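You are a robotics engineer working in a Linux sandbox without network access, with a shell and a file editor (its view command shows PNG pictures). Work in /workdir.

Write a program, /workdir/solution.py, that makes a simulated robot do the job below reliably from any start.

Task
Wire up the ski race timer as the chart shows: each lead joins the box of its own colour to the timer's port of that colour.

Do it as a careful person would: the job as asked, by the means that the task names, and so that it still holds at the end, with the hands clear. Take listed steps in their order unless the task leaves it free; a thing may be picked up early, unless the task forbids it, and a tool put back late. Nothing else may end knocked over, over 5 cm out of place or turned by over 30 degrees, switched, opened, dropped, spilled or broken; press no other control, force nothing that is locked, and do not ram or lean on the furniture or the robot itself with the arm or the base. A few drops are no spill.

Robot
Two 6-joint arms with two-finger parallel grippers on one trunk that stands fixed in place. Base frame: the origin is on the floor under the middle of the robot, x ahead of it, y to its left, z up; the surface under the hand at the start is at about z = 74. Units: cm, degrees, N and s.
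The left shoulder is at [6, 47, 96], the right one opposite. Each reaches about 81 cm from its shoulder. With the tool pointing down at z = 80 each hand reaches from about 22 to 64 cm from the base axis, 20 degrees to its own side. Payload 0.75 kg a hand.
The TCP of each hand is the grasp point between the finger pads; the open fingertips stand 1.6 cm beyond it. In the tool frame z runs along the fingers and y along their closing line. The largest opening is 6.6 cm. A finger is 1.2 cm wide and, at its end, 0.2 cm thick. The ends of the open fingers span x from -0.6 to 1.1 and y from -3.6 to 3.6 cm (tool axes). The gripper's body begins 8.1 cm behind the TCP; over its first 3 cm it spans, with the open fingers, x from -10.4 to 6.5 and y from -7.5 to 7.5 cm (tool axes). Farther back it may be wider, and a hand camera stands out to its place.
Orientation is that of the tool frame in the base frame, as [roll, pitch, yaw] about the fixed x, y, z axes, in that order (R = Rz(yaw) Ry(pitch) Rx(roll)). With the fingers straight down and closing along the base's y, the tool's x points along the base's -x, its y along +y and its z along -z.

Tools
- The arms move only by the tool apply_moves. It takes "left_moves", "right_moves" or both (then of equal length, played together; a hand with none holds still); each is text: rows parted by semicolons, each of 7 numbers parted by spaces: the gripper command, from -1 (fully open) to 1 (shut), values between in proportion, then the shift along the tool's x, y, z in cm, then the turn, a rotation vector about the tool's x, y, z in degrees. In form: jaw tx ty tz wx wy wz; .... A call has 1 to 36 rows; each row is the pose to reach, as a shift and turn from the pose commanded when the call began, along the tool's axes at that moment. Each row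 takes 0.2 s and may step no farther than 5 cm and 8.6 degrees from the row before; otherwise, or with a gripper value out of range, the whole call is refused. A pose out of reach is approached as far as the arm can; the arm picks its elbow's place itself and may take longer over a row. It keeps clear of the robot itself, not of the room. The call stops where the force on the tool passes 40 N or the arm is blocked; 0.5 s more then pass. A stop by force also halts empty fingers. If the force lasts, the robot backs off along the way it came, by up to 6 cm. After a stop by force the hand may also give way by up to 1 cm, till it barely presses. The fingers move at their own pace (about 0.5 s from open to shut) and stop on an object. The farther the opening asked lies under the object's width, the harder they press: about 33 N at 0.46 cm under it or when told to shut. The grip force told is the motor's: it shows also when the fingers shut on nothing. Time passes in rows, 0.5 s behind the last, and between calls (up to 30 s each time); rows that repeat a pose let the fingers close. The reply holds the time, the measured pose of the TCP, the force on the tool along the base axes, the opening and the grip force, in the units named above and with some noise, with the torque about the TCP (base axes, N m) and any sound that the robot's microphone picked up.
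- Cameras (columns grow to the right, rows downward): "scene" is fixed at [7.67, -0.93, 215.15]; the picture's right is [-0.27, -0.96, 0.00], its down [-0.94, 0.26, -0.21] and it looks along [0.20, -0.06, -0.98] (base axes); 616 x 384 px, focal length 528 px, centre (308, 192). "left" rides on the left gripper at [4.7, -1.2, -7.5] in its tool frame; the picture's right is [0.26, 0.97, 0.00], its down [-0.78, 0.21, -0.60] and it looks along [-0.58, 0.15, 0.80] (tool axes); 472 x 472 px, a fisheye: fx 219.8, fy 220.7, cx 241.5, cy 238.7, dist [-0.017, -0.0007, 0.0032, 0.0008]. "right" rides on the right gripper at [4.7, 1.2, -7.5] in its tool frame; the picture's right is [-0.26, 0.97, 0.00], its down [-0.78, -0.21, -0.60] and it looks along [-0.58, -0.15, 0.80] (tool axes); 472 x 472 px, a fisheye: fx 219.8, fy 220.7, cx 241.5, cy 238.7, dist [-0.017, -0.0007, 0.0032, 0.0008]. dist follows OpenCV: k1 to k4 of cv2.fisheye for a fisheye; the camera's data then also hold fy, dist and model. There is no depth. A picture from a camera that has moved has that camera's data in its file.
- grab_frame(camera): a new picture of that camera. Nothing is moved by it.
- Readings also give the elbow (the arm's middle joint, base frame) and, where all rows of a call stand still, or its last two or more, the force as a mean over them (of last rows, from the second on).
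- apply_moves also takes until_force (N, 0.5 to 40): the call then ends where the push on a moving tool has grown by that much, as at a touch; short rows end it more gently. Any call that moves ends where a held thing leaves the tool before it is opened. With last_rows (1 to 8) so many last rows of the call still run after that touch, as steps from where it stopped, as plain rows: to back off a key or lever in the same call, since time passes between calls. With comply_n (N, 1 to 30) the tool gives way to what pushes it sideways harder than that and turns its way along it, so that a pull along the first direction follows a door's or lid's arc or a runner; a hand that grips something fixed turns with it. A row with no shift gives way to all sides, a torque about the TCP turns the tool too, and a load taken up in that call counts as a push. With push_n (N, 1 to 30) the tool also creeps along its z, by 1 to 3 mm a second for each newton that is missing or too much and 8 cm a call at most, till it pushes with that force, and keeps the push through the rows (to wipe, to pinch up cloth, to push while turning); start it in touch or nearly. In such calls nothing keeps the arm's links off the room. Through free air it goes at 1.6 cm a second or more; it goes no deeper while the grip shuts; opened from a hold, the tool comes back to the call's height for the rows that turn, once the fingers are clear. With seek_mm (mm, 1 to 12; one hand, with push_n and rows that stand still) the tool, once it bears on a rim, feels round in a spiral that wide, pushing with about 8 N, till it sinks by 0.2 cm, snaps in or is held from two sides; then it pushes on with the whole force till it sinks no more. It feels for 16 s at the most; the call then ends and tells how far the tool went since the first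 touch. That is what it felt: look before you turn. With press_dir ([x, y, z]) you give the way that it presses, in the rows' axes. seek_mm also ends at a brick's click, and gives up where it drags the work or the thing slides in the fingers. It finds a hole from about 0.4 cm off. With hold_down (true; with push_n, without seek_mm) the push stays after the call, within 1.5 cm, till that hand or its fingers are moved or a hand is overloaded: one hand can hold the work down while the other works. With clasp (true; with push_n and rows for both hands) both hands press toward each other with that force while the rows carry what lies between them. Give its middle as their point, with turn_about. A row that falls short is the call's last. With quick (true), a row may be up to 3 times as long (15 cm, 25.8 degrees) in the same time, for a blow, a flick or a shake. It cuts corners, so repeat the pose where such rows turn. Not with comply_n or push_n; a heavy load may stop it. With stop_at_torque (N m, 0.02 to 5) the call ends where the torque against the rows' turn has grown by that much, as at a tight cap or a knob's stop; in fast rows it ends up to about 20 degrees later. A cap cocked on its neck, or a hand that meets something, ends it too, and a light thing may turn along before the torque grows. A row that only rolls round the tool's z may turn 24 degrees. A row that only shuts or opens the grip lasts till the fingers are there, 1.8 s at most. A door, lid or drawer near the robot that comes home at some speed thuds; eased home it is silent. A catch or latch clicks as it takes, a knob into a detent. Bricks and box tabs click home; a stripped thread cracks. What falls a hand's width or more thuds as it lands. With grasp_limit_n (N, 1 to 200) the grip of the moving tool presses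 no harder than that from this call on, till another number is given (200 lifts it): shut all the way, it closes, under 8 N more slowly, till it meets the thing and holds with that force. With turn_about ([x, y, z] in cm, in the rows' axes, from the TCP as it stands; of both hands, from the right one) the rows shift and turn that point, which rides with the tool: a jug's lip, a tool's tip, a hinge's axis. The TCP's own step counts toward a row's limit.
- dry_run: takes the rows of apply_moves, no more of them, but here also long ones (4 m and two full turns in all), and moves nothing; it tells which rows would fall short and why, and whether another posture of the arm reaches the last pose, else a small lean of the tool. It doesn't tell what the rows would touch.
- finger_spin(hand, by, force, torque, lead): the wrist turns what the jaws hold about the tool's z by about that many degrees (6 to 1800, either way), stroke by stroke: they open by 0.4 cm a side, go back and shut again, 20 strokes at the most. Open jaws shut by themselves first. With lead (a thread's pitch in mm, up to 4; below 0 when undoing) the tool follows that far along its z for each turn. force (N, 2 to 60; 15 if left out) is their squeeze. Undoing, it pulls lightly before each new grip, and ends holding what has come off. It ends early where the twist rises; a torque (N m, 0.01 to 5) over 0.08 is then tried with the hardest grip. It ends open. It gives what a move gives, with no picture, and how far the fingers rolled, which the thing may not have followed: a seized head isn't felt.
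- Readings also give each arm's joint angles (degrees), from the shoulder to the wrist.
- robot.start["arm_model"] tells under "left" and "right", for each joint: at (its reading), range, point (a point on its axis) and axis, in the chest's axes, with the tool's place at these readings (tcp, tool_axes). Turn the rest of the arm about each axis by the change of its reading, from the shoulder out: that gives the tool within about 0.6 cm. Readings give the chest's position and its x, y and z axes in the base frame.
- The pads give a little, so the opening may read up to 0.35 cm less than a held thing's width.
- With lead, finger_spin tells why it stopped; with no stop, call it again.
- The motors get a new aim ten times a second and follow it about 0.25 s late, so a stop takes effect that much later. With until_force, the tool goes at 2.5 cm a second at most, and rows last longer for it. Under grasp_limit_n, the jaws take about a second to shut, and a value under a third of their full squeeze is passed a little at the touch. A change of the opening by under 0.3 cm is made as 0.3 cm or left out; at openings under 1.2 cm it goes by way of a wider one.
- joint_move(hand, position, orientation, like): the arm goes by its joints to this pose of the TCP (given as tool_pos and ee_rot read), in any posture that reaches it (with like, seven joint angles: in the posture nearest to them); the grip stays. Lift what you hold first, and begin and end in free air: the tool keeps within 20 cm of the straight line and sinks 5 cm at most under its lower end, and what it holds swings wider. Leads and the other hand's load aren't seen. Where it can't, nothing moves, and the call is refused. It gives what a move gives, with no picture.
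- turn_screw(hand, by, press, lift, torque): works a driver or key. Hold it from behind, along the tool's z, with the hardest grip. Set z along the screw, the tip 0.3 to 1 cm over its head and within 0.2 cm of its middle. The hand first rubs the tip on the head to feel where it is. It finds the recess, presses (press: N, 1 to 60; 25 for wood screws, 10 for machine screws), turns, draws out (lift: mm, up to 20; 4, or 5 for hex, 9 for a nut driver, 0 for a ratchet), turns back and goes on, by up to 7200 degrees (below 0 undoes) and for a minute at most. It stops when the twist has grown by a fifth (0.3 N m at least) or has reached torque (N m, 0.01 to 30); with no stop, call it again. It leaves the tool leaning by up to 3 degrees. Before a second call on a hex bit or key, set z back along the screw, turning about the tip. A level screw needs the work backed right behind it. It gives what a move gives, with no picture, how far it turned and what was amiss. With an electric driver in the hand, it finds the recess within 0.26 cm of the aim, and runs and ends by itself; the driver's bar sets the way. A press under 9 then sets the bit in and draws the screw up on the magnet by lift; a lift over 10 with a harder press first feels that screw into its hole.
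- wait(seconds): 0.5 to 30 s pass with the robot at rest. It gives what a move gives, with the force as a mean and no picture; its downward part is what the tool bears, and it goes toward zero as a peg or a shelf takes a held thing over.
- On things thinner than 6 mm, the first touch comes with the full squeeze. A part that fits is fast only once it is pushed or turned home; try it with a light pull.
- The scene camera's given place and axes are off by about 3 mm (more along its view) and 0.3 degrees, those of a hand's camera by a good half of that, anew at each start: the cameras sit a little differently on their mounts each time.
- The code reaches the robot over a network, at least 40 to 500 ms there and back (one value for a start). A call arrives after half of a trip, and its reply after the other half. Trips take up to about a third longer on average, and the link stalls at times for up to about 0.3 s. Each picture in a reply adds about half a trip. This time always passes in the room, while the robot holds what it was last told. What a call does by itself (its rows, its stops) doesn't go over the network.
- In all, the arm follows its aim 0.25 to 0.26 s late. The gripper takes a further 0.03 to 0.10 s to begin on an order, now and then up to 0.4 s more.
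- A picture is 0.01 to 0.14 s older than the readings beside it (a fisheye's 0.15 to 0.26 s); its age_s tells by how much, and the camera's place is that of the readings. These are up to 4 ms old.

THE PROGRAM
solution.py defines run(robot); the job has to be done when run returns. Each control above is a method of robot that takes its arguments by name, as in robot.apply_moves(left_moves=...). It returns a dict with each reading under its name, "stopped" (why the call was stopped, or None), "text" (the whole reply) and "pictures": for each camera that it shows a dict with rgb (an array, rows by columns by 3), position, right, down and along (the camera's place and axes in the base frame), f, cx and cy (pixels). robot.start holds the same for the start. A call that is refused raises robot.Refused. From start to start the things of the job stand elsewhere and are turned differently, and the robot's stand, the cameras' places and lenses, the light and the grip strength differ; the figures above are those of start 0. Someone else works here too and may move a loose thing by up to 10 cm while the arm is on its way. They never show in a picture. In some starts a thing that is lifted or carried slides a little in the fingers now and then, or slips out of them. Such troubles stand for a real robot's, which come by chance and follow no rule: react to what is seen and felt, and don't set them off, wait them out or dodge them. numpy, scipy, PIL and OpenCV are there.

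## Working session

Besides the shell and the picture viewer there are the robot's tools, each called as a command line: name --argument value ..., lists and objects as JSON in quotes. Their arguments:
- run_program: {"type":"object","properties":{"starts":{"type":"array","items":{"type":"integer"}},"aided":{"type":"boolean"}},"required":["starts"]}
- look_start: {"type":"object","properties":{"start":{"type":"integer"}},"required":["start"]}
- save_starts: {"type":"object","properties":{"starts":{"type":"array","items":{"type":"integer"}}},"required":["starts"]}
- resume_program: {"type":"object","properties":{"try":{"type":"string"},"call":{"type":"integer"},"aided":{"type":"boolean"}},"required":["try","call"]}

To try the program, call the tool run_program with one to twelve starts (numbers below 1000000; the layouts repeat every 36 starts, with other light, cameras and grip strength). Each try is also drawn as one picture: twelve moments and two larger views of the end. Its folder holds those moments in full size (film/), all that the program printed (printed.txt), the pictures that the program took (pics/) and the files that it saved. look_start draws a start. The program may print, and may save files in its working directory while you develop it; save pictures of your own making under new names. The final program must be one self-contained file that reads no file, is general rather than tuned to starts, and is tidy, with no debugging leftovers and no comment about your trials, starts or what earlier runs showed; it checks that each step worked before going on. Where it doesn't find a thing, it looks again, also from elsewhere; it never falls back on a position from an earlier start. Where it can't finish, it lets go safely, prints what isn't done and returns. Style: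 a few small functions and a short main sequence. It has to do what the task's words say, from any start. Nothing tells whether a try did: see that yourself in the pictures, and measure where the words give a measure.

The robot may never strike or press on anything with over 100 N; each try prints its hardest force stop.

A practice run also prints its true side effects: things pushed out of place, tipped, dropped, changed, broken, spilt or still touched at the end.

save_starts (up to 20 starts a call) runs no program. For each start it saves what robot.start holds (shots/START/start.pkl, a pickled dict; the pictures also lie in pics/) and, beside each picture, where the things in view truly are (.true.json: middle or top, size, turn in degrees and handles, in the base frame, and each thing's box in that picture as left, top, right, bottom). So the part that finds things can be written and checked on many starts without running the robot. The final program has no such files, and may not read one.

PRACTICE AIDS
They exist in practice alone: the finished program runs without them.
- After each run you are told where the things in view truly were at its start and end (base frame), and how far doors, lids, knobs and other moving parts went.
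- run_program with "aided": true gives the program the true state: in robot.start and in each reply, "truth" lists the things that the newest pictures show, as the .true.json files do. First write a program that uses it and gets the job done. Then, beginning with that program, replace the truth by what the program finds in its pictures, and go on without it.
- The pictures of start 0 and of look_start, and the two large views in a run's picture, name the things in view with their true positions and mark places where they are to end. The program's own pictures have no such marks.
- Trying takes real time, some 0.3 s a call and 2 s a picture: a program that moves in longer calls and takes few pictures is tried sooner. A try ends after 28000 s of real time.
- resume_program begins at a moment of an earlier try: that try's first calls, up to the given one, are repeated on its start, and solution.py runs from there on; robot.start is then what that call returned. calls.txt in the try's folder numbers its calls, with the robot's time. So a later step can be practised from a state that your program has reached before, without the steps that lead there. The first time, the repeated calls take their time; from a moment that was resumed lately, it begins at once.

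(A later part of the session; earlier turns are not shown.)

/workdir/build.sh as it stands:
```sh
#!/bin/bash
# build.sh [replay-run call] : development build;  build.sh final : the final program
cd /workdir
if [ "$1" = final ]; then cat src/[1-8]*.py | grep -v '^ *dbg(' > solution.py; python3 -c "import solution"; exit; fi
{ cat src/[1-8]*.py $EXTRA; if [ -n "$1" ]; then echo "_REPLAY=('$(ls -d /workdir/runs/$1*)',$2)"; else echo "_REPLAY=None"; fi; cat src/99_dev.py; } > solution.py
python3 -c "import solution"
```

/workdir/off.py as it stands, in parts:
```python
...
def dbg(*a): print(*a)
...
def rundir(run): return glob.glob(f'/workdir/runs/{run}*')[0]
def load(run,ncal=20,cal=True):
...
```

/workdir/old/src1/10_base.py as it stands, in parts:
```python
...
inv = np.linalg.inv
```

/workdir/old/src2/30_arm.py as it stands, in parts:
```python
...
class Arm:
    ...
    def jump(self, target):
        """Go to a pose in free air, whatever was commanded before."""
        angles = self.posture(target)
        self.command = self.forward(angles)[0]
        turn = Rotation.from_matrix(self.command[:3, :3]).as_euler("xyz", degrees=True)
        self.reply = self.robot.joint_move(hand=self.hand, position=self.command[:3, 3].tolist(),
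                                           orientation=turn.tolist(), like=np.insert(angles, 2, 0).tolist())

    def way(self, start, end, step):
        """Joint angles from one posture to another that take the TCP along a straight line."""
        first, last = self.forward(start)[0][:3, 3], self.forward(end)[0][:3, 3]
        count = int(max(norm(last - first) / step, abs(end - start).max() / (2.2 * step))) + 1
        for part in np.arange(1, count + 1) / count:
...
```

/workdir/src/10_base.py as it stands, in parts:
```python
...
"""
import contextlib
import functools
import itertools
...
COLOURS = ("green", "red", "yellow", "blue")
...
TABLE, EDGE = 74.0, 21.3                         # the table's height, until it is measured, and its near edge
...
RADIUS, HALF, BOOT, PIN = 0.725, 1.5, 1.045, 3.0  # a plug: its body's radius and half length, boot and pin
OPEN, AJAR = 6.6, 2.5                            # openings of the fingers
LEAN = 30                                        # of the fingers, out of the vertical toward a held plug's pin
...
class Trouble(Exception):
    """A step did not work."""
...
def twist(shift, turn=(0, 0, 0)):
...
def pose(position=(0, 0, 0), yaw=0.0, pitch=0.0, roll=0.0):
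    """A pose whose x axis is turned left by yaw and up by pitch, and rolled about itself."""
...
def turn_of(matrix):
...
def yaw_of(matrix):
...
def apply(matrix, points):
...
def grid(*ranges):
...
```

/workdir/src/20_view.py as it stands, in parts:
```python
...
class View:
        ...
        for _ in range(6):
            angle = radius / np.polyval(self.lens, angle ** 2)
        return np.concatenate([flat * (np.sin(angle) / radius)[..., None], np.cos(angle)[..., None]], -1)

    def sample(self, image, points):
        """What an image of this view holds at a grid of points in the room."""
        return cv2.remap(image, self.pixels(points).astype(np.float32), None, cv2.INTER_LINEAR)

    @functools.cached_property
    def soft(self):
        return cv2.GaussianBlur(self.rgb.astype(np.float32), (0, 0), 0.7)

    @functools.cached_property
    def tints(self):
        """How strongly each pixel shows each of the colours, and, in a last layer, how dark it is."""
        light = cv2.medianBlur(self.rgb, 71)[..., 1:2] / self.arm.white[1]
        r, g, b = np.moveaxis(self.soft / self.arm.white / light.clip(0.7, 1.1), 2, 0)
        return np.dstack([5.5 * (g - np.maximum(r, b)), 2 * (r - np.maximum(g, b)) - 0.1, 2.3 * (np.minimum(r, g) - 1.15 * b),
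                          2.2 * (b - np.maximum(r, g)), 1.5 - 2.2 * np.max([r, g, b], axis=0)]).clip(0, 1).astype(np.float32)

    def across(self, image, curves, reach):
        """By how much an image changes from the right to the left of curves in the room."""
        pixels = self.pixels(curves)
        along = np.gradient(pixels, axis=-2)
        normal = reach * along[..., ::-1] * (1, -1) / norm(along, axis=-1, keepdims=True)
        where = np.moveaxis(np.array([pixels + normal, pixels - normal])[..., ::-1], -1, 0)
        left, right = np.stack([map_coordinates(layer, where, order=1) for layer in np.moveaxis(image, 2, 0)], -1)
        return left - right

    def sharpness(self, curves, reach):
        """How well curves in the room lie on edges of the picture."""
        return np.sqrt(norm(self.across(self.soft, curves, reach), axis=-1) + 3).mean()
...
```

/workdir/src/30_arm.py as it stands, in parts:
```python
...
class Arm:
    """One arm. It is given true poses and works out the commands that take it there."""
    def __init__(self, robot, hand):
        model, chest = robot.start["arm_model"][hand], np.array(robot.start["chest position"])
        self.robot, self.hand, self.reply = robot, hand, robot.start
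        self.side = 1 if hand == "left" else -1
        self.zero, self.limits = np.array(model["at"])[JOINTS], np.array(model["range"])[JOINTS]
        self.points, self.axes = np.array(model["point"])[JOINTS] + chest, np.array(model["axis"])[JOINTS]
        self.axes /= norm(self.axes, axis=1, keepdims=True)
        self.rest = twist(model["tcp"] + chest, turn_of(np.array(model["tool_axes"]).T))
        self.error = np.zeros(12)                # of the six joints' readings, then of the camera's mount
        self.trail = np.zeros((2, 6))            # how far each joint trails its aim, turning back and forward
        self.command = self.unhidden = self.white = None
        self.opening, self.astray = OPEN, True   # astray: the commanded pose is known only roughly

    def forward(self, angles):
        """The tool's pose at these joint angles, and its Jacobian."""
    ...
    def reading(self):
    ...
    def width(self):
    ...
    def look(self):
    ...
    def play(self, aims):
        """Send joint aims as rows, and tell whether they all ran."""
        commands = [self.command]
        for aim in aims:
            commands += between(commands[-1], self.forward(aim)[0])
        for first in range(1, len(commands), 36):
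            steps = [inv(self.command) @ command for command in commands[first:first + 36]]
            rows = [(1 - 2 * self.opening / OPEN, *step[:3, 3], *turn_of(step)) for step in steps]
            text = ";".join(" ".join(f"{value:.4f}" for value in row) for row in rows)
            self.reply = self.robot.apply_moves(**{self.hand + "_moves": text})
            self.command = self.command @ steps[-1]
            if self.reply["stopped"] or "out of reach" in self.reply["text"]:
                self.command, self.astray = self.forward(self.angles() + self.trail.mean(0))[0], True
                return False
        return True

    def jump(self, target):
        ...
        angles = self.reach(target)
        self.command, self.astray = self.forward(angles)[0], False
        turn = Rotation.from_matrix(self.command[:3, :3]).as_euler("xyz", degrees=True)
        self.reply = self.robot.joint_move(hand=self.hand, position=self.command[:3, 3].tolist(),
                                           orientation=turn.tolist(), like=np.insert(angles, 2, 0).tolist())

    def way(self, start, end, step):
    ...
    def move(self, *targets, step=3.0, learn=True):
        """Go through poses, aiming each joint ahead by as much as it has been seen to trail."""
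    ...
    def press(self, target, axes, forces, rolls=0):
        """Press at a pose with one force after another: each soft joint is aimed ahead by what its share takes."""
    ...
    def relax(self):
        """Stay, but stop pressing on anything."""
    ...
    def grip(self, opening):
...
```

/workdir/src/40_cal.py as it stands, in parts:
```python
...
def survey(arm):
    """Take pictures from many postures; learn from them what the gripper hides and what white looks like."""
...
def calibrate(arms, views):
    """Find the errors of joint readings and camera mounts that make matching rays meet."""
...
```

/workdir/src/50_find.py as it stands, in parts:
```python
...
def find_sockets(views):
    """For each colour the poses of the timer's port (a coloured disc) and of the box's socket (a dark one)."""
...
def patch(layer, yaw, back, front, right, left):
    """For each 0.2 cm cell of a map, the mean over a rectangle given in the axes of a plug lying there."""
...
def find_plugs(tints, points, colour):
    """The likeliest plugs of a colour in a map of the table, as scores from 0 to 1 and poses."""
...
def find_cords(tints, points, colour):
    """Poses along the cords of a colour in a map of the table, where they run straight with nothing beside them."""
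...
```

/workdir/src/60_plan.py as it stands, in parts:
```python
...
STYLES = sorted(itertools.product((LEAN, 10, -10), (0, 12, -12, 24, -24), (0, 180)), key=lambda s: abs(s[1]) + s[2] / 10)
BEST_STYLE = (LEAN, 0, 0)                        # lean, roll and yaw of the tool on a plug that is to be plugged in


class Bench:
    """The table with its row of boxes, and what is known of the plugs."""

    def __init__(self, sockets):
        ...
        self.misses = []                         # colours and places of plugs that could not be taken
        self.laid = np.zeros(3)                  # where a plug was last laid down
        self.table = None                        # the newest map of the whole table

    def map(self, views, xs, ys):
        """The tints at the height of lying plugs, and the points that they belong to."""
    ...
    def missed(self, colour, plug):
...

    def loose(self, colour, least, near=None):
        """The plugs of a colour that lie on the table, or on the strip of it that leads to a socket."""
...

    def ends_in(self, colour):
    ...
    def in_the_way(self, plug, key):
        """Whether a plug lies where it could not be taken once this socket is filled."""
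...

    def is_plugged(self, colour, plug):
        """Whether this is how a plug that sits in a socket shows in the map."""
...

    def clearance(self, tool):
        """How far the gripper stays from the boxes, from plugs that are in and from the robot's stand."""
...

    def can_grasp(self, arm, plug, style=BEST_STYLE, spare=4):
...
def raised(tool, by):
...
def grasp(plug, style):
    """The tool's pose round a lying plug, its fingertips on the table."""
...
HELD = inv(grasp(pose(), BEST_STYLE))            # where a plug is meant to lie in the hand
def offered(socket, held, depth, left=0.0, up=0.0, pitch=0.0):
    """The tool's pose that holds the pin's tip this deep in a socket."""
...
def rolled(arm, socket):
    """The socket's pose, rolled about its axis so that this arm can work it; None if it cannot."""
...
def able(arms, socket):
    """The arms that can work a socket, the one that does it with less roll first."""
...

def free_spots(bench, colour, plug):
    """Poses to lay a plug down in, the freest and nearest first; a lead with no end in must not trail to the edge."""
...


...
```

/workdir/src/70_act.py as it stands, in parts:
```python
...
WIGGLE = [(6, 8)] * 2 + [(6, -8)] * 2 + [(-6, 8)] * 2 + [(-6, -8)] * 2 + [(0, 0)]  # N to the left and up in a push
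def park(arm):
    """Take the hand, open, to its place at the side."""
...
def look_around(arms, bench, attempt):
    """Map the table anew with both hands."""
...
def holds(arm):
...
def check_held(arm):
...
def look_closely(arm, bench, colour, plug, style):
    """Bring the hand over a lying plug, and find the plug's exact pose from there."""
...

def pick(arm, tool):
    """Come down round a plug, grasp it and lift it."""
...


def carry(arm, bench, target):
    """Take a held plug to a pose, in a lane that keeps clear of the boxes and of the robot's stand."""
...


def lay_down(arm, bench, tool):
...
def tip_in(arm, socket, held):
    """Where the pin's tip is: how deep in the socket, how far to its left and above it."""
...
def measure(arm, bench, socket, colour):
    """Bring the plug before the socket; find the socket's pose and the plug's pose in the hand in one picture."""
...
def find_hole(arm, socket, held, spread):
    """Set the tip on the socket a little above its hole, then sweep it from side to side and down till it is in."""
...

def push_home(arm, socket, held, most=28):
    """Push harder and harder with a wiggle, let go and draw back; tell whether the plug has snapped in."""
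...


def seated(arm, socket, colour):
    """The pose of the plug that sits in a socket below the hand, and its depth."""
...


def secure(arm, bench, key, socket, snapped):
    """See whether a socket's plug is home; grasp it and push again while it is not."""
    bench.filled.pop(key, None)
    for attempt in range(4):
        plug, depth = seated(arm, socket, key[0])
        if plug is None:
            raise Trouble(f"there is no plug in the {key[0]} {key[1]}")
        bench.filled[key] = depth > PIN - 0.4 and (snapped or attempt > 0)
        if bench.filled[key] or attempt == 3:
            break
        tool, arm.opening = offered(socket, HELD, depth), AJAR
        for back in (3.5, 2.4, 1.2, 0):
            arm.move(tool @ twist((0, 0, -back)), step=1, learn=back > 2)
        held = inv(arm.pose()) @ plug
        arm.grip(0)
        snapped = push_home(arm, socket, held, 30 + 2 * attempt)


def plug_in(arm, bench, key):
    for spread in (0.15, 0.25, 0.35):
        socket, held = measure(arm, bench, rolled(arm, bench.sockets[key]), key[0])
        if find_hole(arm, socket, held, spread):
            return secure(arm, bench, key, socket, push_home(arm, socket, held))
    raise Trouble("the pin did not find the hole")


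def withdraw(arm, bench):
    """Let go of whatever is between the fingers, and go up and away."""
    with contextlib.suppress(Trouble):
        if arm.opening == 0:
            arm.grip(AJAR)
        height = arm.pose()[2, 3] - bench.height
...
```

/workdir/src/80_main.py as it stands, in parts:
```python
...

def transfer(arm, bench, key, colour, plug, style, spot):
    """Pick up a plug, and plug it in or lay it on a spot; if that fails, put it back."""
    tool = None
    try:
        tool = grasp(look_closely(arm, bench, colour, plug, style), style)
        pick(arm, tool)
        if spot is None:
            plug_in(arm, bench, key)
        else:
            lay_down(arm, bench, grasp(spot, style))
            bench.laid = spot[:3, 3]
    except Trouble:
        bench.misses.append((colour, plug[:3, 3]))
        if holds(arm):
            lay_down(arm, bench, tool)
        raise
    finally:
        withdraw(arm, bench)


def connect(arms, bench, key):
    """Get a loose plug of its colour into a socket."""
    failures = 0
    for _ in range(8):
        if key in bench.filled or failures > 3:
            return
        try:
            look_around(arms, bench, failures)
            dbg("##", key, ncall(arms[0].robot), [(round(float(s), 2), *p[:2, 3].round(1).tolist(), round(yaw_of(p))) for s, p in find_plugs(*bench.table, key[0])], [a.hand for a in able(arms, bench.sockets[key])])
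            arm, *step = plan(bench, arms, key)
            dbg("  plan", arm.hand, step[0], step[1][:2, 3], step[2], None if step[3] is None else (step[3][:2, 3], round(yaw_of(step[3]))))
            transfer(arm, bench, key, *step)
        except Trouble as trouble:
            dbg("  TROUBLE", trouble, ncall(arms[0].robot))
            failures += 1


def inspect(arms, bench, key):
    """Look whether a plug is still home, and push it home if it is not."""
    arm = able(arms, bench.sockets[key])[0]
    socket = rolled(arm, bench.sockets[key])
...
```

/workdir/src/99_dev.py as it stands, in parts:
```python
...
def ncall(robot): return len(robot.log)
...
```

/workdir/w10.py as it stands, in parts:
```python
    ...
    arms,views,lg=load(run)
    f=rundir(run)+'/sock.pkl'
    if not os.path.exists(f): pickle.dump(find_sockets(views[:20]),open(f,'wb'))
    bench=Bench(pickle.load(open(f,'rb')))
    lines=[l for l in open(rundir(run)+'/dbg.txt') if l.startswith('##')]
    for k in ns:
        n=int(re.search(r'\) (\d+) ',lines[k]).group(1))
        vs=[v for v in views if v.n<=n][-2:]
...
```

View /workdir/v/a.png

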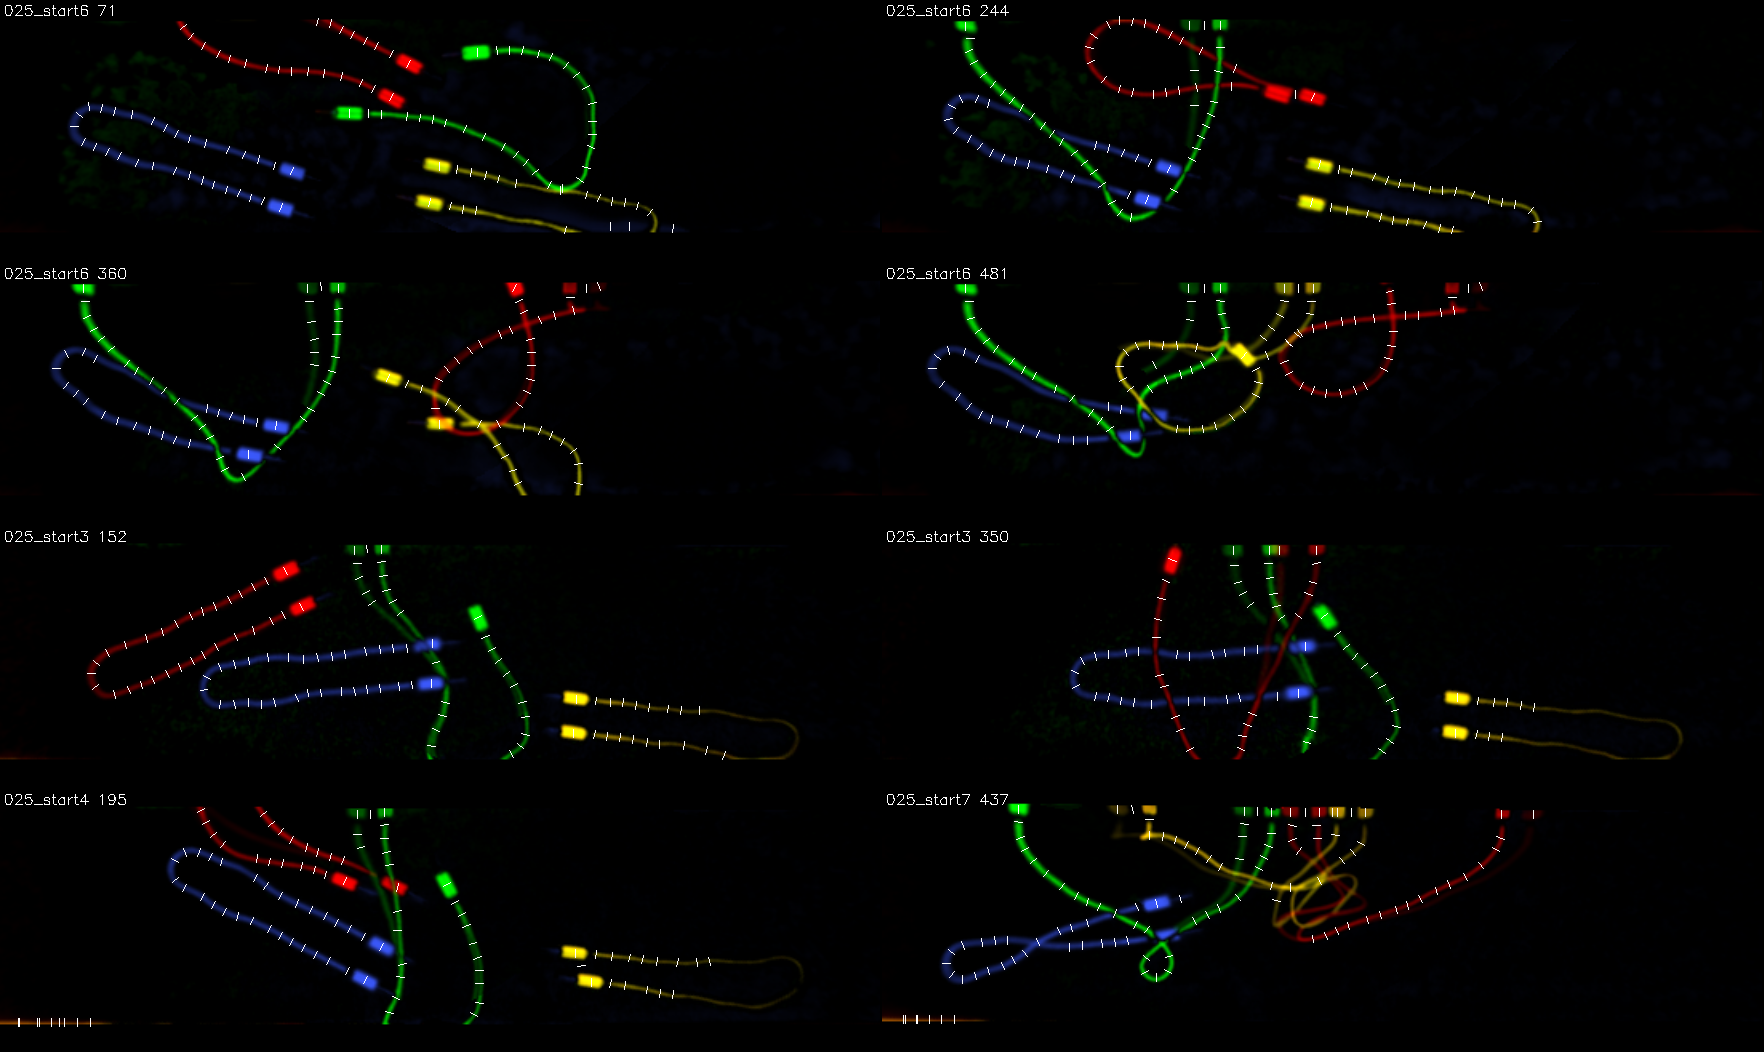

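```bash
cd /workdir; python3 - <<'E'
import re
def sub(f,a,b):
    s=open(f).read(); assert s.count(a)==1,(f,a,s.count(a)); open(f,'w').write(s.replace(a,b))
def cut(f,a,b,new):
    s=open(f).read(); i=s.index(a); j=s.index(b,i) if b else len(s); open(f,'w').write(s[:i]+new+s[j:])
P='src/60_plan.py'
sub(P,'''        self.laid = np.zeros(3)                  # where a plug was last laid down
''','''        self.laid = []                           # colours and places of plugs that were laid down
''')
sub(P,'''    def loose(self, colour, least, near=None):''','''    def just_laid(self, plug):
        return any(norm(place - plug[:3, 3]) < 4 for _, place in self.laid[-1:])

    def loose(self, colour, least, near=None):''')
sub(P,'''    def clearance(self, tool):''','''    @functools.cached_property
    def spots(self):
        """A grid of x, y and yaw for laying plugs down."""
        return grid(np.arange(EDGE + 7, self.front - 9, 2), np.arange(-40, 41, 2), np.arange(-105, 106, 15))

    @functools.cache
    def ease(self, arm):
        """For each spot, how likely an arm can grasp a plug laid there, which may spring round a little."""
        reached = [self.can_grasp(arm, self.lying(*spot)) for spot in self.spots.reshape(-1, 3)]
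        reached = np.reshape(reached, self.spots.shape[:3]).astype(float)
        return reached * gaussian_filter(reached, (0.7, 1.2, 1.5), mode="nearest")

    def lying(self, x, y, yaw):
        return pose((x, y, self.height + RADIUS), yaw)

    def clearance(self, tool):''')
cut(P,'def free_spots(',None,'''def free_spots(bench, takers, colour, plug):
    """Poses to lay a plug down in for a taker, the best first; a lead with no end in must not trail to the edge."""
    (tints, points), (x, y, yaw) = bench.table, np.moveaxis(bench.spots, -1, 0)
    clutter = tints[..., :-1].max(2) * (norm(points - plug[:3, 3], axis=-1) > 2)
    covers = [patch(clutter, turn, -2, 2, -2.5, 2.5) + patch(clutter, turn, -4.9, 4.9, -2, 2) for turn in yaw[0, 0]]
    cells = [np.indices(x.shape)[2], (x - points[0, 0, 0]) / 0.2, (y - points[0, 0, 1]) / 0.2]
    ease, turn = np.max([bench.ease(arm) for arm in takers], axis=0), abs((yaw - yaw_of(plug) + 180) % 360 - 180)
    cost = map_coordinates(covers, cells, order=0) + 0.004 * np.hypot(x - plug[0, 3], y - plug[1, 3]) + 0.0008 * turn
    cost += 0.002 * abs(y - bench.sockets[colour, "port"][1, 3]) - 0.25 * ease
    cost += sum(0.04 * (np.hypot(x - place[0], y - place[1]) < 4.5) for name, place in bench.laid if name == colour)
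    if not bench.ends_in(colour):
        cost += 0.015 * (EDGE + 11 + 25 * np.cos(np.radians(yaw)) - x).clip(0) + 0.0015 * turn
    return [bench.lying(*spot) for spot in bench.spots[ease > 0.5][np.argsort(cost[ease > 0.5])]]


def plan_relay(bench, arms, takers, colour, plug):
    """A step that lays a plug where one of the takers can grasp it; None if there is none."""
    grasps = [(arm, style) for style in STYLES for arm in sorted(arms, key=lambda arm: arm not in takers)
              if bench.can_grasp(arm, plug, style)]
    skip = bench.missed(colour, plug) // 2 % max(len(grasps), 1)
    spots, grasps = free_spots(bench, takers, colour, plug), grasps[skip:] + grasps[:skip]
    for first, (arm, style) in itertools.product(range(0, len(spots), 25), grasps):
        for spot in spots[first:first + 25]:
            if bench.can_grasp(arm, spot, style):
                return Step(arm, colour, plug, style, spot)
    return None


def cord_ends(bench, colour):
    """Places to take a cord, each with the place of its plug; a plug that doesn't show is off the open table."""
    plugs, ends = [plug[:3, 3] for plug in bench.loose(colour, 0.5)], []
    for cord in find_cords(*bench.table, colour):
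        x, y, z = cord[:3, 3]
        borders = [np.array((border, y, z)) for border in (EDGE - 2, bench.front + 2) if abs(cord[0, 0]) > 0.5]
        from_socket = any(x > bench.front - 14 and abs(y - bench.sockets[key][1, 3]) < 4.5
                          for key in bench.filled if key[0] == colour)
        if EDGE + 2 < x < bench.front - 3 and not from_socket:
            ends += [(cord, end) for end in plugs or borders if 3.5 < norm(end - (x, y, z)) < 20]
    return sorted(ends, key=lambda pair: norm(pair[0][:3, 3] - pair[1]) + 5 * bench.missed(colour, pair[0]))


def plan_tug(bench, arms, colour):
    """A step that draws a plug toward the middle of the table by its cord; None if there is none."""
    middle = np.array([(EDGE + bench.front) / 2, bench.sockets[colour, "port"][1, 3], 0])
    for cord, end in cord_ends(bench, colour):
        away = (cord[:3, 3] - end) / norm(cord[:3, 3] - end)
        shifts = sorted((10 * pose(yaw=yaw)[:3, 0] for yaw in range(0, 360, 30)),
                        key=lambda shift: abs(end + shift - middle) @ (0.8, 0.25, 0) - 0.6 * shift @ away)
        for spot, style, arm in itertools.product([twist(shift) @ cord for shift in shifts[:3]], CORD_STYLES, arms):
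            if spot[0, 3] > EDGE + 2 and bench.can_grasp(arm, cord, style) and bench.can_grasp(arm, spot, style):
                return Step(arm, colour, cord, style, spot, by_cord=True)
    return None


def steps(bench, arms, key):
    """Steps toward filling a socket, the best first.

    Of two loose plugs the one nearer to the table's edge goes first, as its pull swings the other away from there.
    """
    for colour in COLOURS:
        for plug in bench.loose(colour, 0.6, key) if colour != key[0] else ():
            if bench.in_the_way(plug, key) and bench.missed(colour, plug) < 3:
                yield plan_relay(bench, arms, arms, colour, plug)
    colour, takers = key[0], able(arms, bench.sockets[key])
    for plug in sorted(bench.loose(colour, 0.25), key=lambda plug: (
            bench.missed(colour, plug) // 2, not bench.just_laid(plug), not bench.in_the_way(plug, key), plug[0, 3])):
        misses = bench.missed(colour, plug)
        if misses in (3, 5):
            yield plan_tug(bench, arms, colour)
        for arm in takers:
            if misses < 2 and bench.can_grasp(arm, plug):
                yield Step(arm, colour, plug, BEST_STYLE)
        yield plan_relay(bench, arms, takers, colour, plug)
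    yield plan_tug(bench, arms, colour)


def plan(bench, arms, key):
    for step in filter(None, steps(bench, arms, key)):
        return step
    raise Trouble(f"no {key[0]} plug lies where it can be grasped")
''')
sub(P,'''BEST_STYLE = (LEAN, 0, 0)                        # lean, roll and yaw of the tool on a plug that is to be plugged in
''','''BEST_STYLE = (LEAN, 0, 0)                        # lean, roll and yaw of the tool on a plug that is to be plugged in
CORD_STYLES = list(itertools.product((10, -10, LEAN), (0,), (0, 180)))

# An arm takes a plug or its cord at a place, and lays it on a spot or, with no spot, plugs it in.
Step = collections.namedtuple("Step", "arm colour place style spot by_cord", defaults=(None, False))
''')
sub('src/10_base.py','import contextlib\n','import collections\nimport contextlib\n')

A='src/70_act.py'
cut(A,'def pick(arm, tool):','def carry(','''def close_on(arm, tool, down):
    """Come down round what lies on the table, aiming this far below it, and shut the fingers."""
    arm.opening = AJAR
    for height in (3.5, 2.4, 1.7, 1.6, 1.5):
        arm.move(raised(tool, height))
        miss = (inv(raised(tool, height)) @ arm.pose())[:3, 3]
        dbg("   descend", height, miss)
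        if height < 2 and abs(miss[1]) < 0.25 and norm(miss) < 0.45:
            break
    arm.move(raised(tool, -down), step=1, learn=False)
    dbg("   down", (inv(tool) @ arm.pose())[:3, 3], arm.reply[arm.hand + "_contact_force"])
    arm.relax()
    dbg("   relaxed", (inv(tool) @ arm.pose())[:3, 3], arm.reply[arm.hand + "_contact_force"])
    arm.grip(0)
    dbg("   width", arm.width(), ncall(arm.robot))


def pick(arm, bench, plug, style):
    """Grasp a plug, draw its pin out from under any cord, and lift it."""
    close_on(arm, grasp(plug, style), 0.15)
    check_held(arm)
    back = plug @ pose((-PIN - 1, 0, 0))
    if bench.cord_over(plug) and bench.can_grasp(arm, back, style, spare=1):
        dbg("   backing out")
        arm.move(raised(grasp(plug, style), 0.5), raised(grasp(back, style), 0.7), step=1, learn=False)
        plug = back
    arm.move(raised(grasp(plug, style), 7), step=2)
    check_held(arm)


def tug(arm, bench, colour, cord, style, spot):
    """Take a lead by its cord and drag that to a spot."""
    arm.move(raised(grasp(cord, style), 13), raised(grasp(cord, style), 6))
    x, y, _ = cord[:3, 3]
    seen = [inv(cord) @ found for found in find_cords(*bench.map([arm.look()], (x - 8, x + 8), (y - 8, y + 8)), colour)]
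    seen = [found for found in seen if abs(found[0, 0]) > 0.8 and norm(found[:3, 3]) < 2.5]
    if not seen:
        raise Trouble(f"the {colour} cord is not where it was seen")
    shift = twist(min((found[:3, 3] for found in seen), key=norm))
    dbg("  tug", ncall(arm.robot), cord[:2, 3], shift[:2, 3])
    close_on(arm, grasp(cord @ shift, style), 0.4)
    arm.move(raised(grasp(cord @ shift, style), 2), raised(grasp(spot, style), 2.5), step=1.2, learn=False)
    arm.move(raised(grasp(spot, style), 0.7))


''')
sub(P,'''    def is_plugged(self''','''    def cord_over(self, plug):
        """Whether a cord crosses a plug's pin or body."""
        tints, points = self.table
        along, aside, _ = np.moveaxis(apply(inv(plug), points), 2, 0)
        beside = (along > -1) & (along < HALF + PIN + 0.5) & (abs(abs(aside) - 1.5) < 0.4)
        return tints[beside, :-1].max(initial=0) > 0.2

    def is_plugged(self''')
cut(A,'def push_home(','def seated(','''def push_home(arm, socket, held, most):
    """Push harder and harder with a wiggle, let go and draw back; tell whether the plug has snapped in."""
    force, snaps = 8, arm.snaps
    for _ in range(12):
        before = tip_in(arm, socket, held)[0]
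        arm.press(offered(socket, held, before), socket, [(force, *side) for side in WIGGLE])
        depth = tip_in(arm, socket, held)[0]
        dbg("   push", ncall(arm.robot), force, tip_in(arm, socket, held), turn_of(inv(socket) @ arm.pose() @ held), arm.reply[arm.hand + "_contact_force"], arm.width(), arm.reply.get("heard"))
        if arm.snaps > snaps or not holds(arm) or depth > PIN + 0.6:
            break
        if depth < before + 0.5:
            force = min(force + 4, most)
    arm.relax()
    arm.grip(AJAR)
    arm.move(arm.pose() @ twist((0, 0, -6)), step=2)
    arm.grip(OPEN)
    return arm.snaps > snaps


def pull_out(arm, socket, held):
    for force in range(8, 33, 4):
        depth = tip_in(arm, socket, held)[0]
        dbg("   pull", ncall(arm.robot), force, depth, arm.reply.get("heard"))
        if depth < 1.5:
            break
        arm.press(offered(socket, held, depth), socket, [(-force, *side) for side in WIGGLE])
    arm.move(offered(socket, held, -1), offered(socket, held, -3, 0, 1), step=1, learn=False)


''')
cut(A,'def secure(','def withdraw(','''def secure(arm, bench, key, socket, snapped):
    """Tell whether a socket's plug is home; if not, grasp it anew and push again, and in the end pull it out."""
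    for attempt in range(3):
        bench.filled.pop(key, None)
        plug, depth = seated(arm, socket, key[0])
        if plug is None:
            raise Trouble(f"there is no plug in the {key[0]} {key[1]}")
        bench.filled[key] = snapped and depth > PIN - 0.45 - 0.15 * attempt
        if bench.filled[key]:
            return True
        tool, arm.opening = offered(socket, HELD, depth), AJAR
        for back in (3.5, 2.4, 1.2, 0):
            arm.move(tool @ twist((0, 0, -back)), step=1, learn=back > 2)
        held = inv(arm.pose()) @ plug
        arm.grip(0)
        if attempt < 2:
            snapped = push_home(arm, socket, held, 30 + 2 * attempt) or snapped
    pull_out(arm, socket, held)
    del bench.filled[key]
    return False


def plug_in(arm, bench, key):
    for spread in (0.15, 0.25, 0.35):
        socket, held = measure(arm, bench, rolled(arm, bench.sockets[key]), key[0])
        if find_hole(arm, socket, held, spread) and secure(arm, bench, key, socket, push_home(arm, socket, held, 28)):
            return
    raise Trouble(f"the plug does not go into the {key[0]} {key[1]}")


''')
R='src/30_arm.py'
sub(R,'''        self.opening, self.astray = OPEN, True   # astray: the commanded pose is known only roughly
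''','''        self.opening, self.astray = OPEN, True   # astray: the commanded pose is known only roughly
        self.snaps = 0                           # how many have been heard
''')
sub(R,'''            self.command = self.command @ steps[-1]
''','''            self.command = self.command @ steps[-1]
            self.snaps += "snap" in self.reply["text"]
''')
sub(R,'''        self.command, self.astray = self.forward(angles)[0], False
        turn = Rotation.from_matrix(self.command[:3, :3]).as_euler("xyz", degrees=True)
        self.reply = self.robot.joint_move(hand=self.hand, position=self.command[:3, 3].tolist(),
                                           orientation=turn.tolist(), like=np.insert(angles, 2, 0).tolist())
''','''        command = self.forward(angles)[0]
        turn = Rotation.from_matrix(command[:3, :3]).as_euler("xyz", degrees=True)
        try:
            self.reply = self.robot.joint_move(hand=self.hand, position=command[:3, 3].tolist(),
                                               orientation=turn.tolist(), like=np.insert(angles, 2, 0).tolist())
            self.command, self.astray = command, False
        except self.robot.Refused:
            self.move(target)
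''')
sub(R,'''        self.command = self.unhidden = self.white = None
''','''        self.command, self.unhidden, self.white = self.reading(), None, None
''')
M='src/80_main.py'
cut(M,'def transfer(',None,'''def transfer(arm, bench, key, colour, plug, style, spot):
    """Pick up a plug, and plug it in or lay it on a spot; if that fails, put it back."""
    plug = look_closely(arm, bench, colour, plug, style)
    try:
        pick(arm, bench, plug, style)
        if spot is None:
            plug_in(arm, bench, key)
        else:
            lay_down(arm, bench, grasp(spot, style))
            bench.laid.append((colour, spot[:3, 3]))
    except Trouble:
        if holds(arm):
            lay_down(arm, bench, grasp(plug, style))
        raise


def take_step(bench, key, step):
    try:
        if step.by_cord:
            bench.misses += [(step.colour, place[:3, 3]) for place in (step.place, *bench.loose(step.colour, 0.5))]
            tug(step.arm, bench, step.colour, step.place, step.style, step.spot)
        else:
            transfer(step.arm, bench, key, step.colour, step.place, step.style, step.spot)
    except Trouble:
        bench.misses.append((step.colour, step.place[:3, 3]))
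        raise
    finally:
        withdraw(step.arm, bench)


def connect(arms, bench, key):
    """Get a loose plug of its colour into a socket."""
    failures = 0
    for _ in range(12):
        if key in bench.filled or failures > 6:
            return
        try:
            look_around(arms, bench, failures)
            dbg("##", key, ncall(arms[0].robot), [(round(float(s), 2), *p[:2, 3].round(1).tolist(), round(yaw_of(p))) for s, p in find_plugs(*bench.table, key[0])], [a.hand for a in able(arms, bench.sockets[key])])
            dbg("  plan", (lambda s: (s.arm.hand, s.colour, s.place[:2, 3], s.style, None if s.spot is None else (s.spot[:2, 3], round(yaw_of(s.spot))), "TUG" * s.by_cord))(plan(bench, arms, key)))
            take_step(bench, key, plan(bench, arms, key))
        except Trouble as trouble:
            dbg("  TROUBLE", trouble, ncall(arms[0].robot))
            failures += 1


def inspect(arms, bench, key):
    """Look whether a plug is still home; if it is not, push it home or lay it down before its socket."""
    arm = able(arms, bench.sockets[key])[0]
    socket = rolled(arm, bench.sockets[key])
    with contextlib.suppress(Trouble):
        over = offered(socket, HELD, PIN) @ twist((0, 0, -7))
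        arm.move(raised(over, 6), over)
        if not secure(arm, bench, key, socket, bench.filled[key]):
            lay_down(arm, bench, grasp(bench.lying(bench.front - 14, socket[1, 3], 0), BEST_STYLE))
    withdraw(arm, bench)


def run(robot):
    arms = [Arm(robot, "left"), Arm(robot, "right")]
    for arm in arms:
        park(arm)
    views = survey(arms[0]) + survey(arms[1])
    quality = calibrate(arms, views)
    bench = Bench(find_sockets(views))
    dbg("cal", quality, arms[0].error, arms[1].error, "height", bench.height, {k: s[:3, 3].round(2).tolist() for k, s in bench.sockets.items()})
    keys = list(itertools.product(COLOURS, ("port", "box")))
    for _ in range(2):
        for key in keys:
            connect(arms, bench, key)
        for key in list(bench.filled):
            inspect(arms, bench, key)
        undone = [" ".join(key) for key in keys if not bench.filled.get(key)]
        if not undone:
            break
    print("Not plugged in: " + ", ".join(undone) if undone else "All four leads are plugged in at both ends.")
''')
E
cat > w9.py <<'E'
from off import *
import re
run=sys.argv[1]
arms,views,lg=load(run)
f=rundir(run)+'/sock.pkl'
if not os.path.exists(f): pickle.dump(find_sockets(views[:20]),open(f,'wb'))
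bench=Bench(pickle.load(open(f,'rb')))
print('front',bench.front,'ports',[round(bench.sockets[c,'port'][1,3],1) for c in COLOURS])
L=open(rundir(run)+'/dbg.txt').read().split('\n')
show=lambda s: None if s is None else (s.arm.hand, s.colour, s.place[:2, 3].round(1).tolist(), round(yaw_of(s.place)),s.style, None if s.spot is None else (s.spot[:2, 3].round(1).tolist(), round(yaw_of(s.spot))), "TUG" * s.by_cord)
key=None
for i,l in enumerate(L):
    if l.startswith('  seated') and key and float(l.split()[2])>.25: bench.filled[key]=True;key=None
    if l.startswith('##'):
        key=tuple(re.findall(r"'(\w+)'",l)[:2]);n=int(re.search(r'\) (\d+) ',l).group(1))
        if len(sys.argv)>2 and str(n) not in sys.argv[2:]: continue
        bench.table=bench.map([v for v in views if v.n<=n][-2:],(EDGE-3,bench.front+2),(-55,55))
        t=time.time()
        try: s=plan(bench,arms,key)
        except Trouble as e: s=None
        print(n,key,show(s),round(time.time()-t,1),'over' if s and bench.cord_over(s.place) else '','| was',re.sub(r'array|np.float64|[() ]+',' ',L[i+1])[6:70])
        if len(sys.argv)>2: print('     tug:',show(plan_tug(bench,arms,key[0])))
E
time python3 w9.py 025_start6
```

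```text
front 48.309702418553144 ports [np.float64(12.8), np.float64(7.6), np.float64(2.4), np.float64(-2.8)]
50 ('green', 'port') ('right', 'green', [35.5, -10.2], 110, (30, 0, 0), ([32.3, 12.0], 105), '') 8.6  | was right green [ 35.5 -10.2] 30, 0, 0   [36.3, 11. ] , 90 
71 ('green', 'port') ('left', 'green', [36.3, 11.2], 90, (30, 0, 0), None, '') 2.0  | was left green [36.3 11.2] 30, 0, 0 None
110 ('green', 'box') ('right', 'green', [44.3, -3.6], 20, (30, 0, 0), ([36.3, 2.0], 0), '') 2.3 over | was right green [44.3 -3.6] 30, 0, 0   [36.3, 1. ] , 15 
132 ('green', 'box') ('left', 'green', [36.7, 0.4], 10, (30, 0, 0), None, '') 2.1 over | was left green [36.7 0.4] 30, 0, 0 None
171 ('red', 'port') ('left', 'red', [42.7, 3.6], -110, (10, 24, 0), ([38.3, -2.0], -105), '') 15.0  | was left red [42.7 3.6] 10, 24, 0   [38.3, 1. ] , -90 
192 ('red', 'port') ('left', 'red', [38.5, 1.2], -90, (30, 0, 0), None, '') 2.1  | was left red [38.5 1.2] 30, 0, 0 None
210 ('red', 'port') ('left', 'red', [38.7, 1.0], -100, (30, 0, 0), None, '') 2.0  | was left red [38.7 1. ] 30, 0, 0 None
227 ('red', 'port') ('left', 'red', [38.3, 1.2], -100, (30, 0, 0), None, '') 2.2  | was left red [38.3 1.2] 10, 0, 0   [38.3, -1. ] , -90 
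244 ('red', 'port') ('left', 'red', [38.3, 1.2], -100, (30, 0, 0), None, '') 2.2  | was right red [38.9 5.2] 30, 0, 0 None
278 ('red', 'box') ('right', 'red', [38.7, 3.4], -150, (-10, 0, 0), ([34.3, -14.0], -105), '') 2.6  | was left red [38.7 3.4] 10, 0, 0   [36.3, 3. ] , 90 
300 ('red', 'box') ('right', 'red', [35.3, 2.8], 100, (30, 0, 0), None, '') 2.1  | was right red [35.3 2.8] 30, 0, 0 None
339 ('yellow', 'port') ('left', 'yellow', [25.1, 1.2], 80, (10, 12, 0), ([34.3, 6.0], 90), '') 2.3  | was left yellow [25.1 1.2] 10, 12, 0   [36.3, 7. ] , 90 
360 ('yellow', 'port') ('right', 'yellow', [30.3, -0.2], 90, (30, 0, 0), None, '') 2.0 over | was left yellow [36.1 6.2] 30, 0, 0 None
397 ('yellow', 'box') ('right', 'yellow', [30.7, -0.2], 90, (30, 0, 0), ([30.3, 10.0], 90), '') 2.5 over | was right yellow [30.7 -0.2] 30, 0, 0   [34.3, 9. ] , 90 
416 ('yellow', 'box') ('right', 'yellow', [31.1, -0.6], 90, (30, 0, 0), ([30.3, 10.0], 90), '') 2.5 over | was right yellow [31.1 -0.6] 30, 0, 0   [38.3, 7. ] , 45 
437 ('yellow', 'box') ('left', 'yellow', [39.3, 8.8], 60, (30, 0, 0), None, '') 2.2 over | was left yellow [39.3 8.8] 30, 0, 0 None
459 ('yellow', 'box') ('left', 'yellow', [39.1, 9.6], 50, (30, 0, 0), None, '') 2.1 over | was left yellow [39.1 9.6] 30, 0, 0 None
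481 ('yellow', 'box') ('left', 'yellow', [38.9, 9.6], 40, (30, 0, 0), None, '') 2.0 over | was right yellow [38.9 9.6] 30, 0, 0   [34.3, 13. ] , 90 
503 ('yellow', 'box') ('left', 'yellow', [34.3, 12.2], 90, (30, 0, 0), None, '') 2.1 over | was left yellow [34.3 12.2] 30, 0, 0 None
541 ('blue', 'port') ('left', 'blue', [27.5, 27.6], -80, (30, 0, 0), None, '') 2.1 over | was left blue [27.5 27.6] 30, 0, 0 None
581 ('blue', 'box') ('left', 'blue', [36.7, 17.4], 10, (30, 0, 0), ([34.3, 6.0], 30), '') 2.3 over | was left blue [36.7 17.4] 30, 0, 0   [36.3, 7. ] , 15 
602 ('blue', 'box') ('right', 'blue', [36.1, 7.0], 10, (30, 0, 0), None, '') 2.0 over | was right blue [36.1 7. ] 30, 0, 0 None
644 ('blue', 'box') ('right', 'blue', [36.5, 7.4], 10, (30, 0, 0), None, '') 2.0 over | was right blue [36.5 7.4] 30, 0, 0 None
709 ('red', 'port') ('right', 'red', [45.3, -8.8], 10, (30, 0, 0), ([35.3, -8.8], 10), 'TUG') 4.0  | was LE no red plug lies where it can be grasped 709
715 ('red', 'port') ('right', 'red', [44.3, -9.0], -140, (-10, 24, 0), ([30.3, -8.0], -105), '') 2.8 over | was LE no red plug lies where it can be grasped 715
721 ('red', 'port') ('right', 'red', [41.9, -9.0], 0, (10, 0, 0), ([31.9, -9.0], 0), 'TUG') 4.4 over | was LE no red plug lies where it can be grasped 721
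727 ('red', 'port') ('right', 'red', [45.3, -8.8], 10, (30, 0, 0), ([35.3, -8.8], 10), 'TUG') 4.1  | was LE no red plug lies where it can be grasped 727
real	1m28.014s
user	1m26.830s
sys	0m0.616s
```

```bash
cd /workdir; python3 - <<'E'
def sub(f,a,b):
    s=open(f).read(); assert s.count(a)==1,(f,a,s.count(a)); open(f,'w').write(s.replace(a,b))
s=open('src/80_main.py').read()
i=s.index('            dbg("  plan"'); j=s.index('        except Trouble as trouble')
s=s[:i]+'''            step = plan(bench, arms, key)
            dbg("  plan", step.arm.hand, step.colour, step.place[:2, 3], step.style, None if step.spot is None else (step.spot[:2, 3], round(yaw_of(step.spot))), "TUG" * step.by_cord)
            take_step(bench, key, step)
'''+s[j:]
open('src/80_main.py','w').write(s)
E
cat > exp.py <<'E'

def run(robot):
    arms = [Arm(robot, "left"), Arm(robot, "right")]
    for arm in arms:
        park(arm)
    views = survey(arms[0]) + survey(arms[1])
    quality = calibrate(arms, views)
    bench = Bench(find_sockets(views))
    for colour in ("red", "yellow", "blue", "red"):
        look_around(arms, bench, 0)
        dbg("##", (colour, "port"), ncall(arms[0].robot), [(round(float(s), 2), *p[:2, 3].round(1).tolist(), round(yaw_of(p))) for s, p in find_plugs(*bench.table, colour)])
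        step = plan_tug(bench, arms, colour)
        if step is None: continue
        dbg("  plan", step.arm.hand, step.colour, step.place[:2, 3], step.style, None if step.spot is None else (step.spot[:2, 3], round(yaw_of(step.spot))), "TUG" * step.by_cord)
        try: take_step(bench, None, step)
        except Trouble as t: dbg("  TROUBLE", t)
    key = ("green", "port")
    connect(arms, bench, key)
    if key in bench.filled:
        bench.filled[key] = False
        inspect(arms, bench, key)
        connect(arms, bench, key)
E
EXTRA=exp.py ./build.sh
```

```text
(no output)
```

run_program --starts '[6,8]' --aided true

```text
start 6: the program ran to its end; ended at 453 s after 245 calls; force stops 9, the hardest at 43 N; side effects: none; picture: runs/026_start6/film.png
truly, at the start (base frame, cm): green lead middle [42.9, -24.7, 74.3]; green jack plug middle [35.8, -9.2, 74.7], turned 16.0 degrees; green jack plug middle [40.5, -7.8, 74.7], turned 16.0 degrees; red lead middle [45.5, 19.2, 76.8]; red jack plug middle [38.3, 5.1, 74.7], turned 152.0 degrees; red jack plug middle [42.6, 2.8, 74.7], turned 152.0 degrees; yellow lead middle [24.6, -14.7, 74.3]; yellow jack plug middle [25.8, 2.3, 74.7], turned 168.0 degrees; yellow jack plug middle [30.5, 1.3, 74.7], turned 168.0 degrees; blue lead middle [32.3, 34.2, 74.3]; blue jack plug middle [24.7, 18.9, 74.7], turned -18.0 degrees; blue jack plug middle [29.3, 17.4, 74.7], turned -18.0 degrees; wiring chart middle [75.2, 7.3, 87.3], turned -106.0 degrees
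truly, at the end (base frame, cm): green lead middle [32.2, 0.7, 75.6]; green jack plug middle [47.8, 12.8, 78.5], turned -91.0 degrees; green jack plug middle [46.4, -2.0, 74.7], turned -46.0 degrees; red lead middle [43.3, 26.8, 74.6]; red jack plug middle [35.1, 21.7, 74.7], turned 2.0 degrees; red jack plug middle [43.0, 2.9, 74.8], turned -18.0 degrees; yellow lead middle [24.1, -16.9, 74.1]; yellow jack plug middle [25.6, 2.3, 74.7], turned -12.0 degrees; yellow jack plug middle [34.0, -5.0, 74.8], turned -13.0 degrees; blue lead middle [33.7, 35.7, 74.3]; blue jack plug middle [33.5, 22.6, 74.8], turned -24.0 degrees; blue jack plug middle [29.5, 17.6, 74.8], turned 158.0 degrees

start 8: the program ran to its end; ended at 618 s after 327 calls; force stops 14, the hardest at 40 N; side effects: none; picture: runs/026_start8/film.png
truly, at the start (base frame, cm): green lead middle [44.9, -19.0, 74.3]; green jack plug middle [37.7, -4.8, 74.7], turned 35.0 degrees; green jack plug middle [41.7, -2.0, 74.7], turned 35.0 degrees; red lead middle [33.7, 29.6, 74.4]; red jack plug middle [40.8, 13.2, 74.7], turned -152.0 degrees; red jack plug middle [44.2, 17.6, 74.7], turned 21.0 degrees; yellow lead middle [22.3, -17.9, 73.5]; yellow jack plug middle [25.1, -1.1, 74.7], turned -22.0 degrees; yellow jack plug middle [29.6, -2.9, 74.7], turned -22.0 degrees; blue lead middle [32.0, 25.0, 74.4]; blue jack plug middle [30.1, 8.2, 74.7], turned -8.0 degrees; blue jack plug middle [34.2, 8.2, 74.7], turned 0.0 degrees
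truly, at the end (base frame, cm): green lead middle [32.2, -2.8, 75.7]; green jack plug middle [48.5, 7.8, 78.5], turned -91.0 degrees; green jack plug middle [43.4, -1.5, 74.8], turned 156.0 degrees; red lead middle [31.4, 38.1, 74.3]; red jack plug middle [33.4, 25.0, 74.8], turned -145.0 degrees; red jack plug middle [40.4, 21.2, 74.8], turned 36.0 degrees; yellow lead middle [19.8, -18.0, 71.0]; yellow jack plug middle [24.7, -1.3, 74.8], turned -33.0 degrees; yellow jack plug middle [33.3, -10.0, 74.8], turned -54.0 degrees; blue lead middle [31.4, 21.6, 74.4]; blue jack plug middle [29.1, 7.1, 74.7], turned -163.0 degrees; blue jack plug middle [37.7, 3.4, 74.8], turned 12.0 degrees
```

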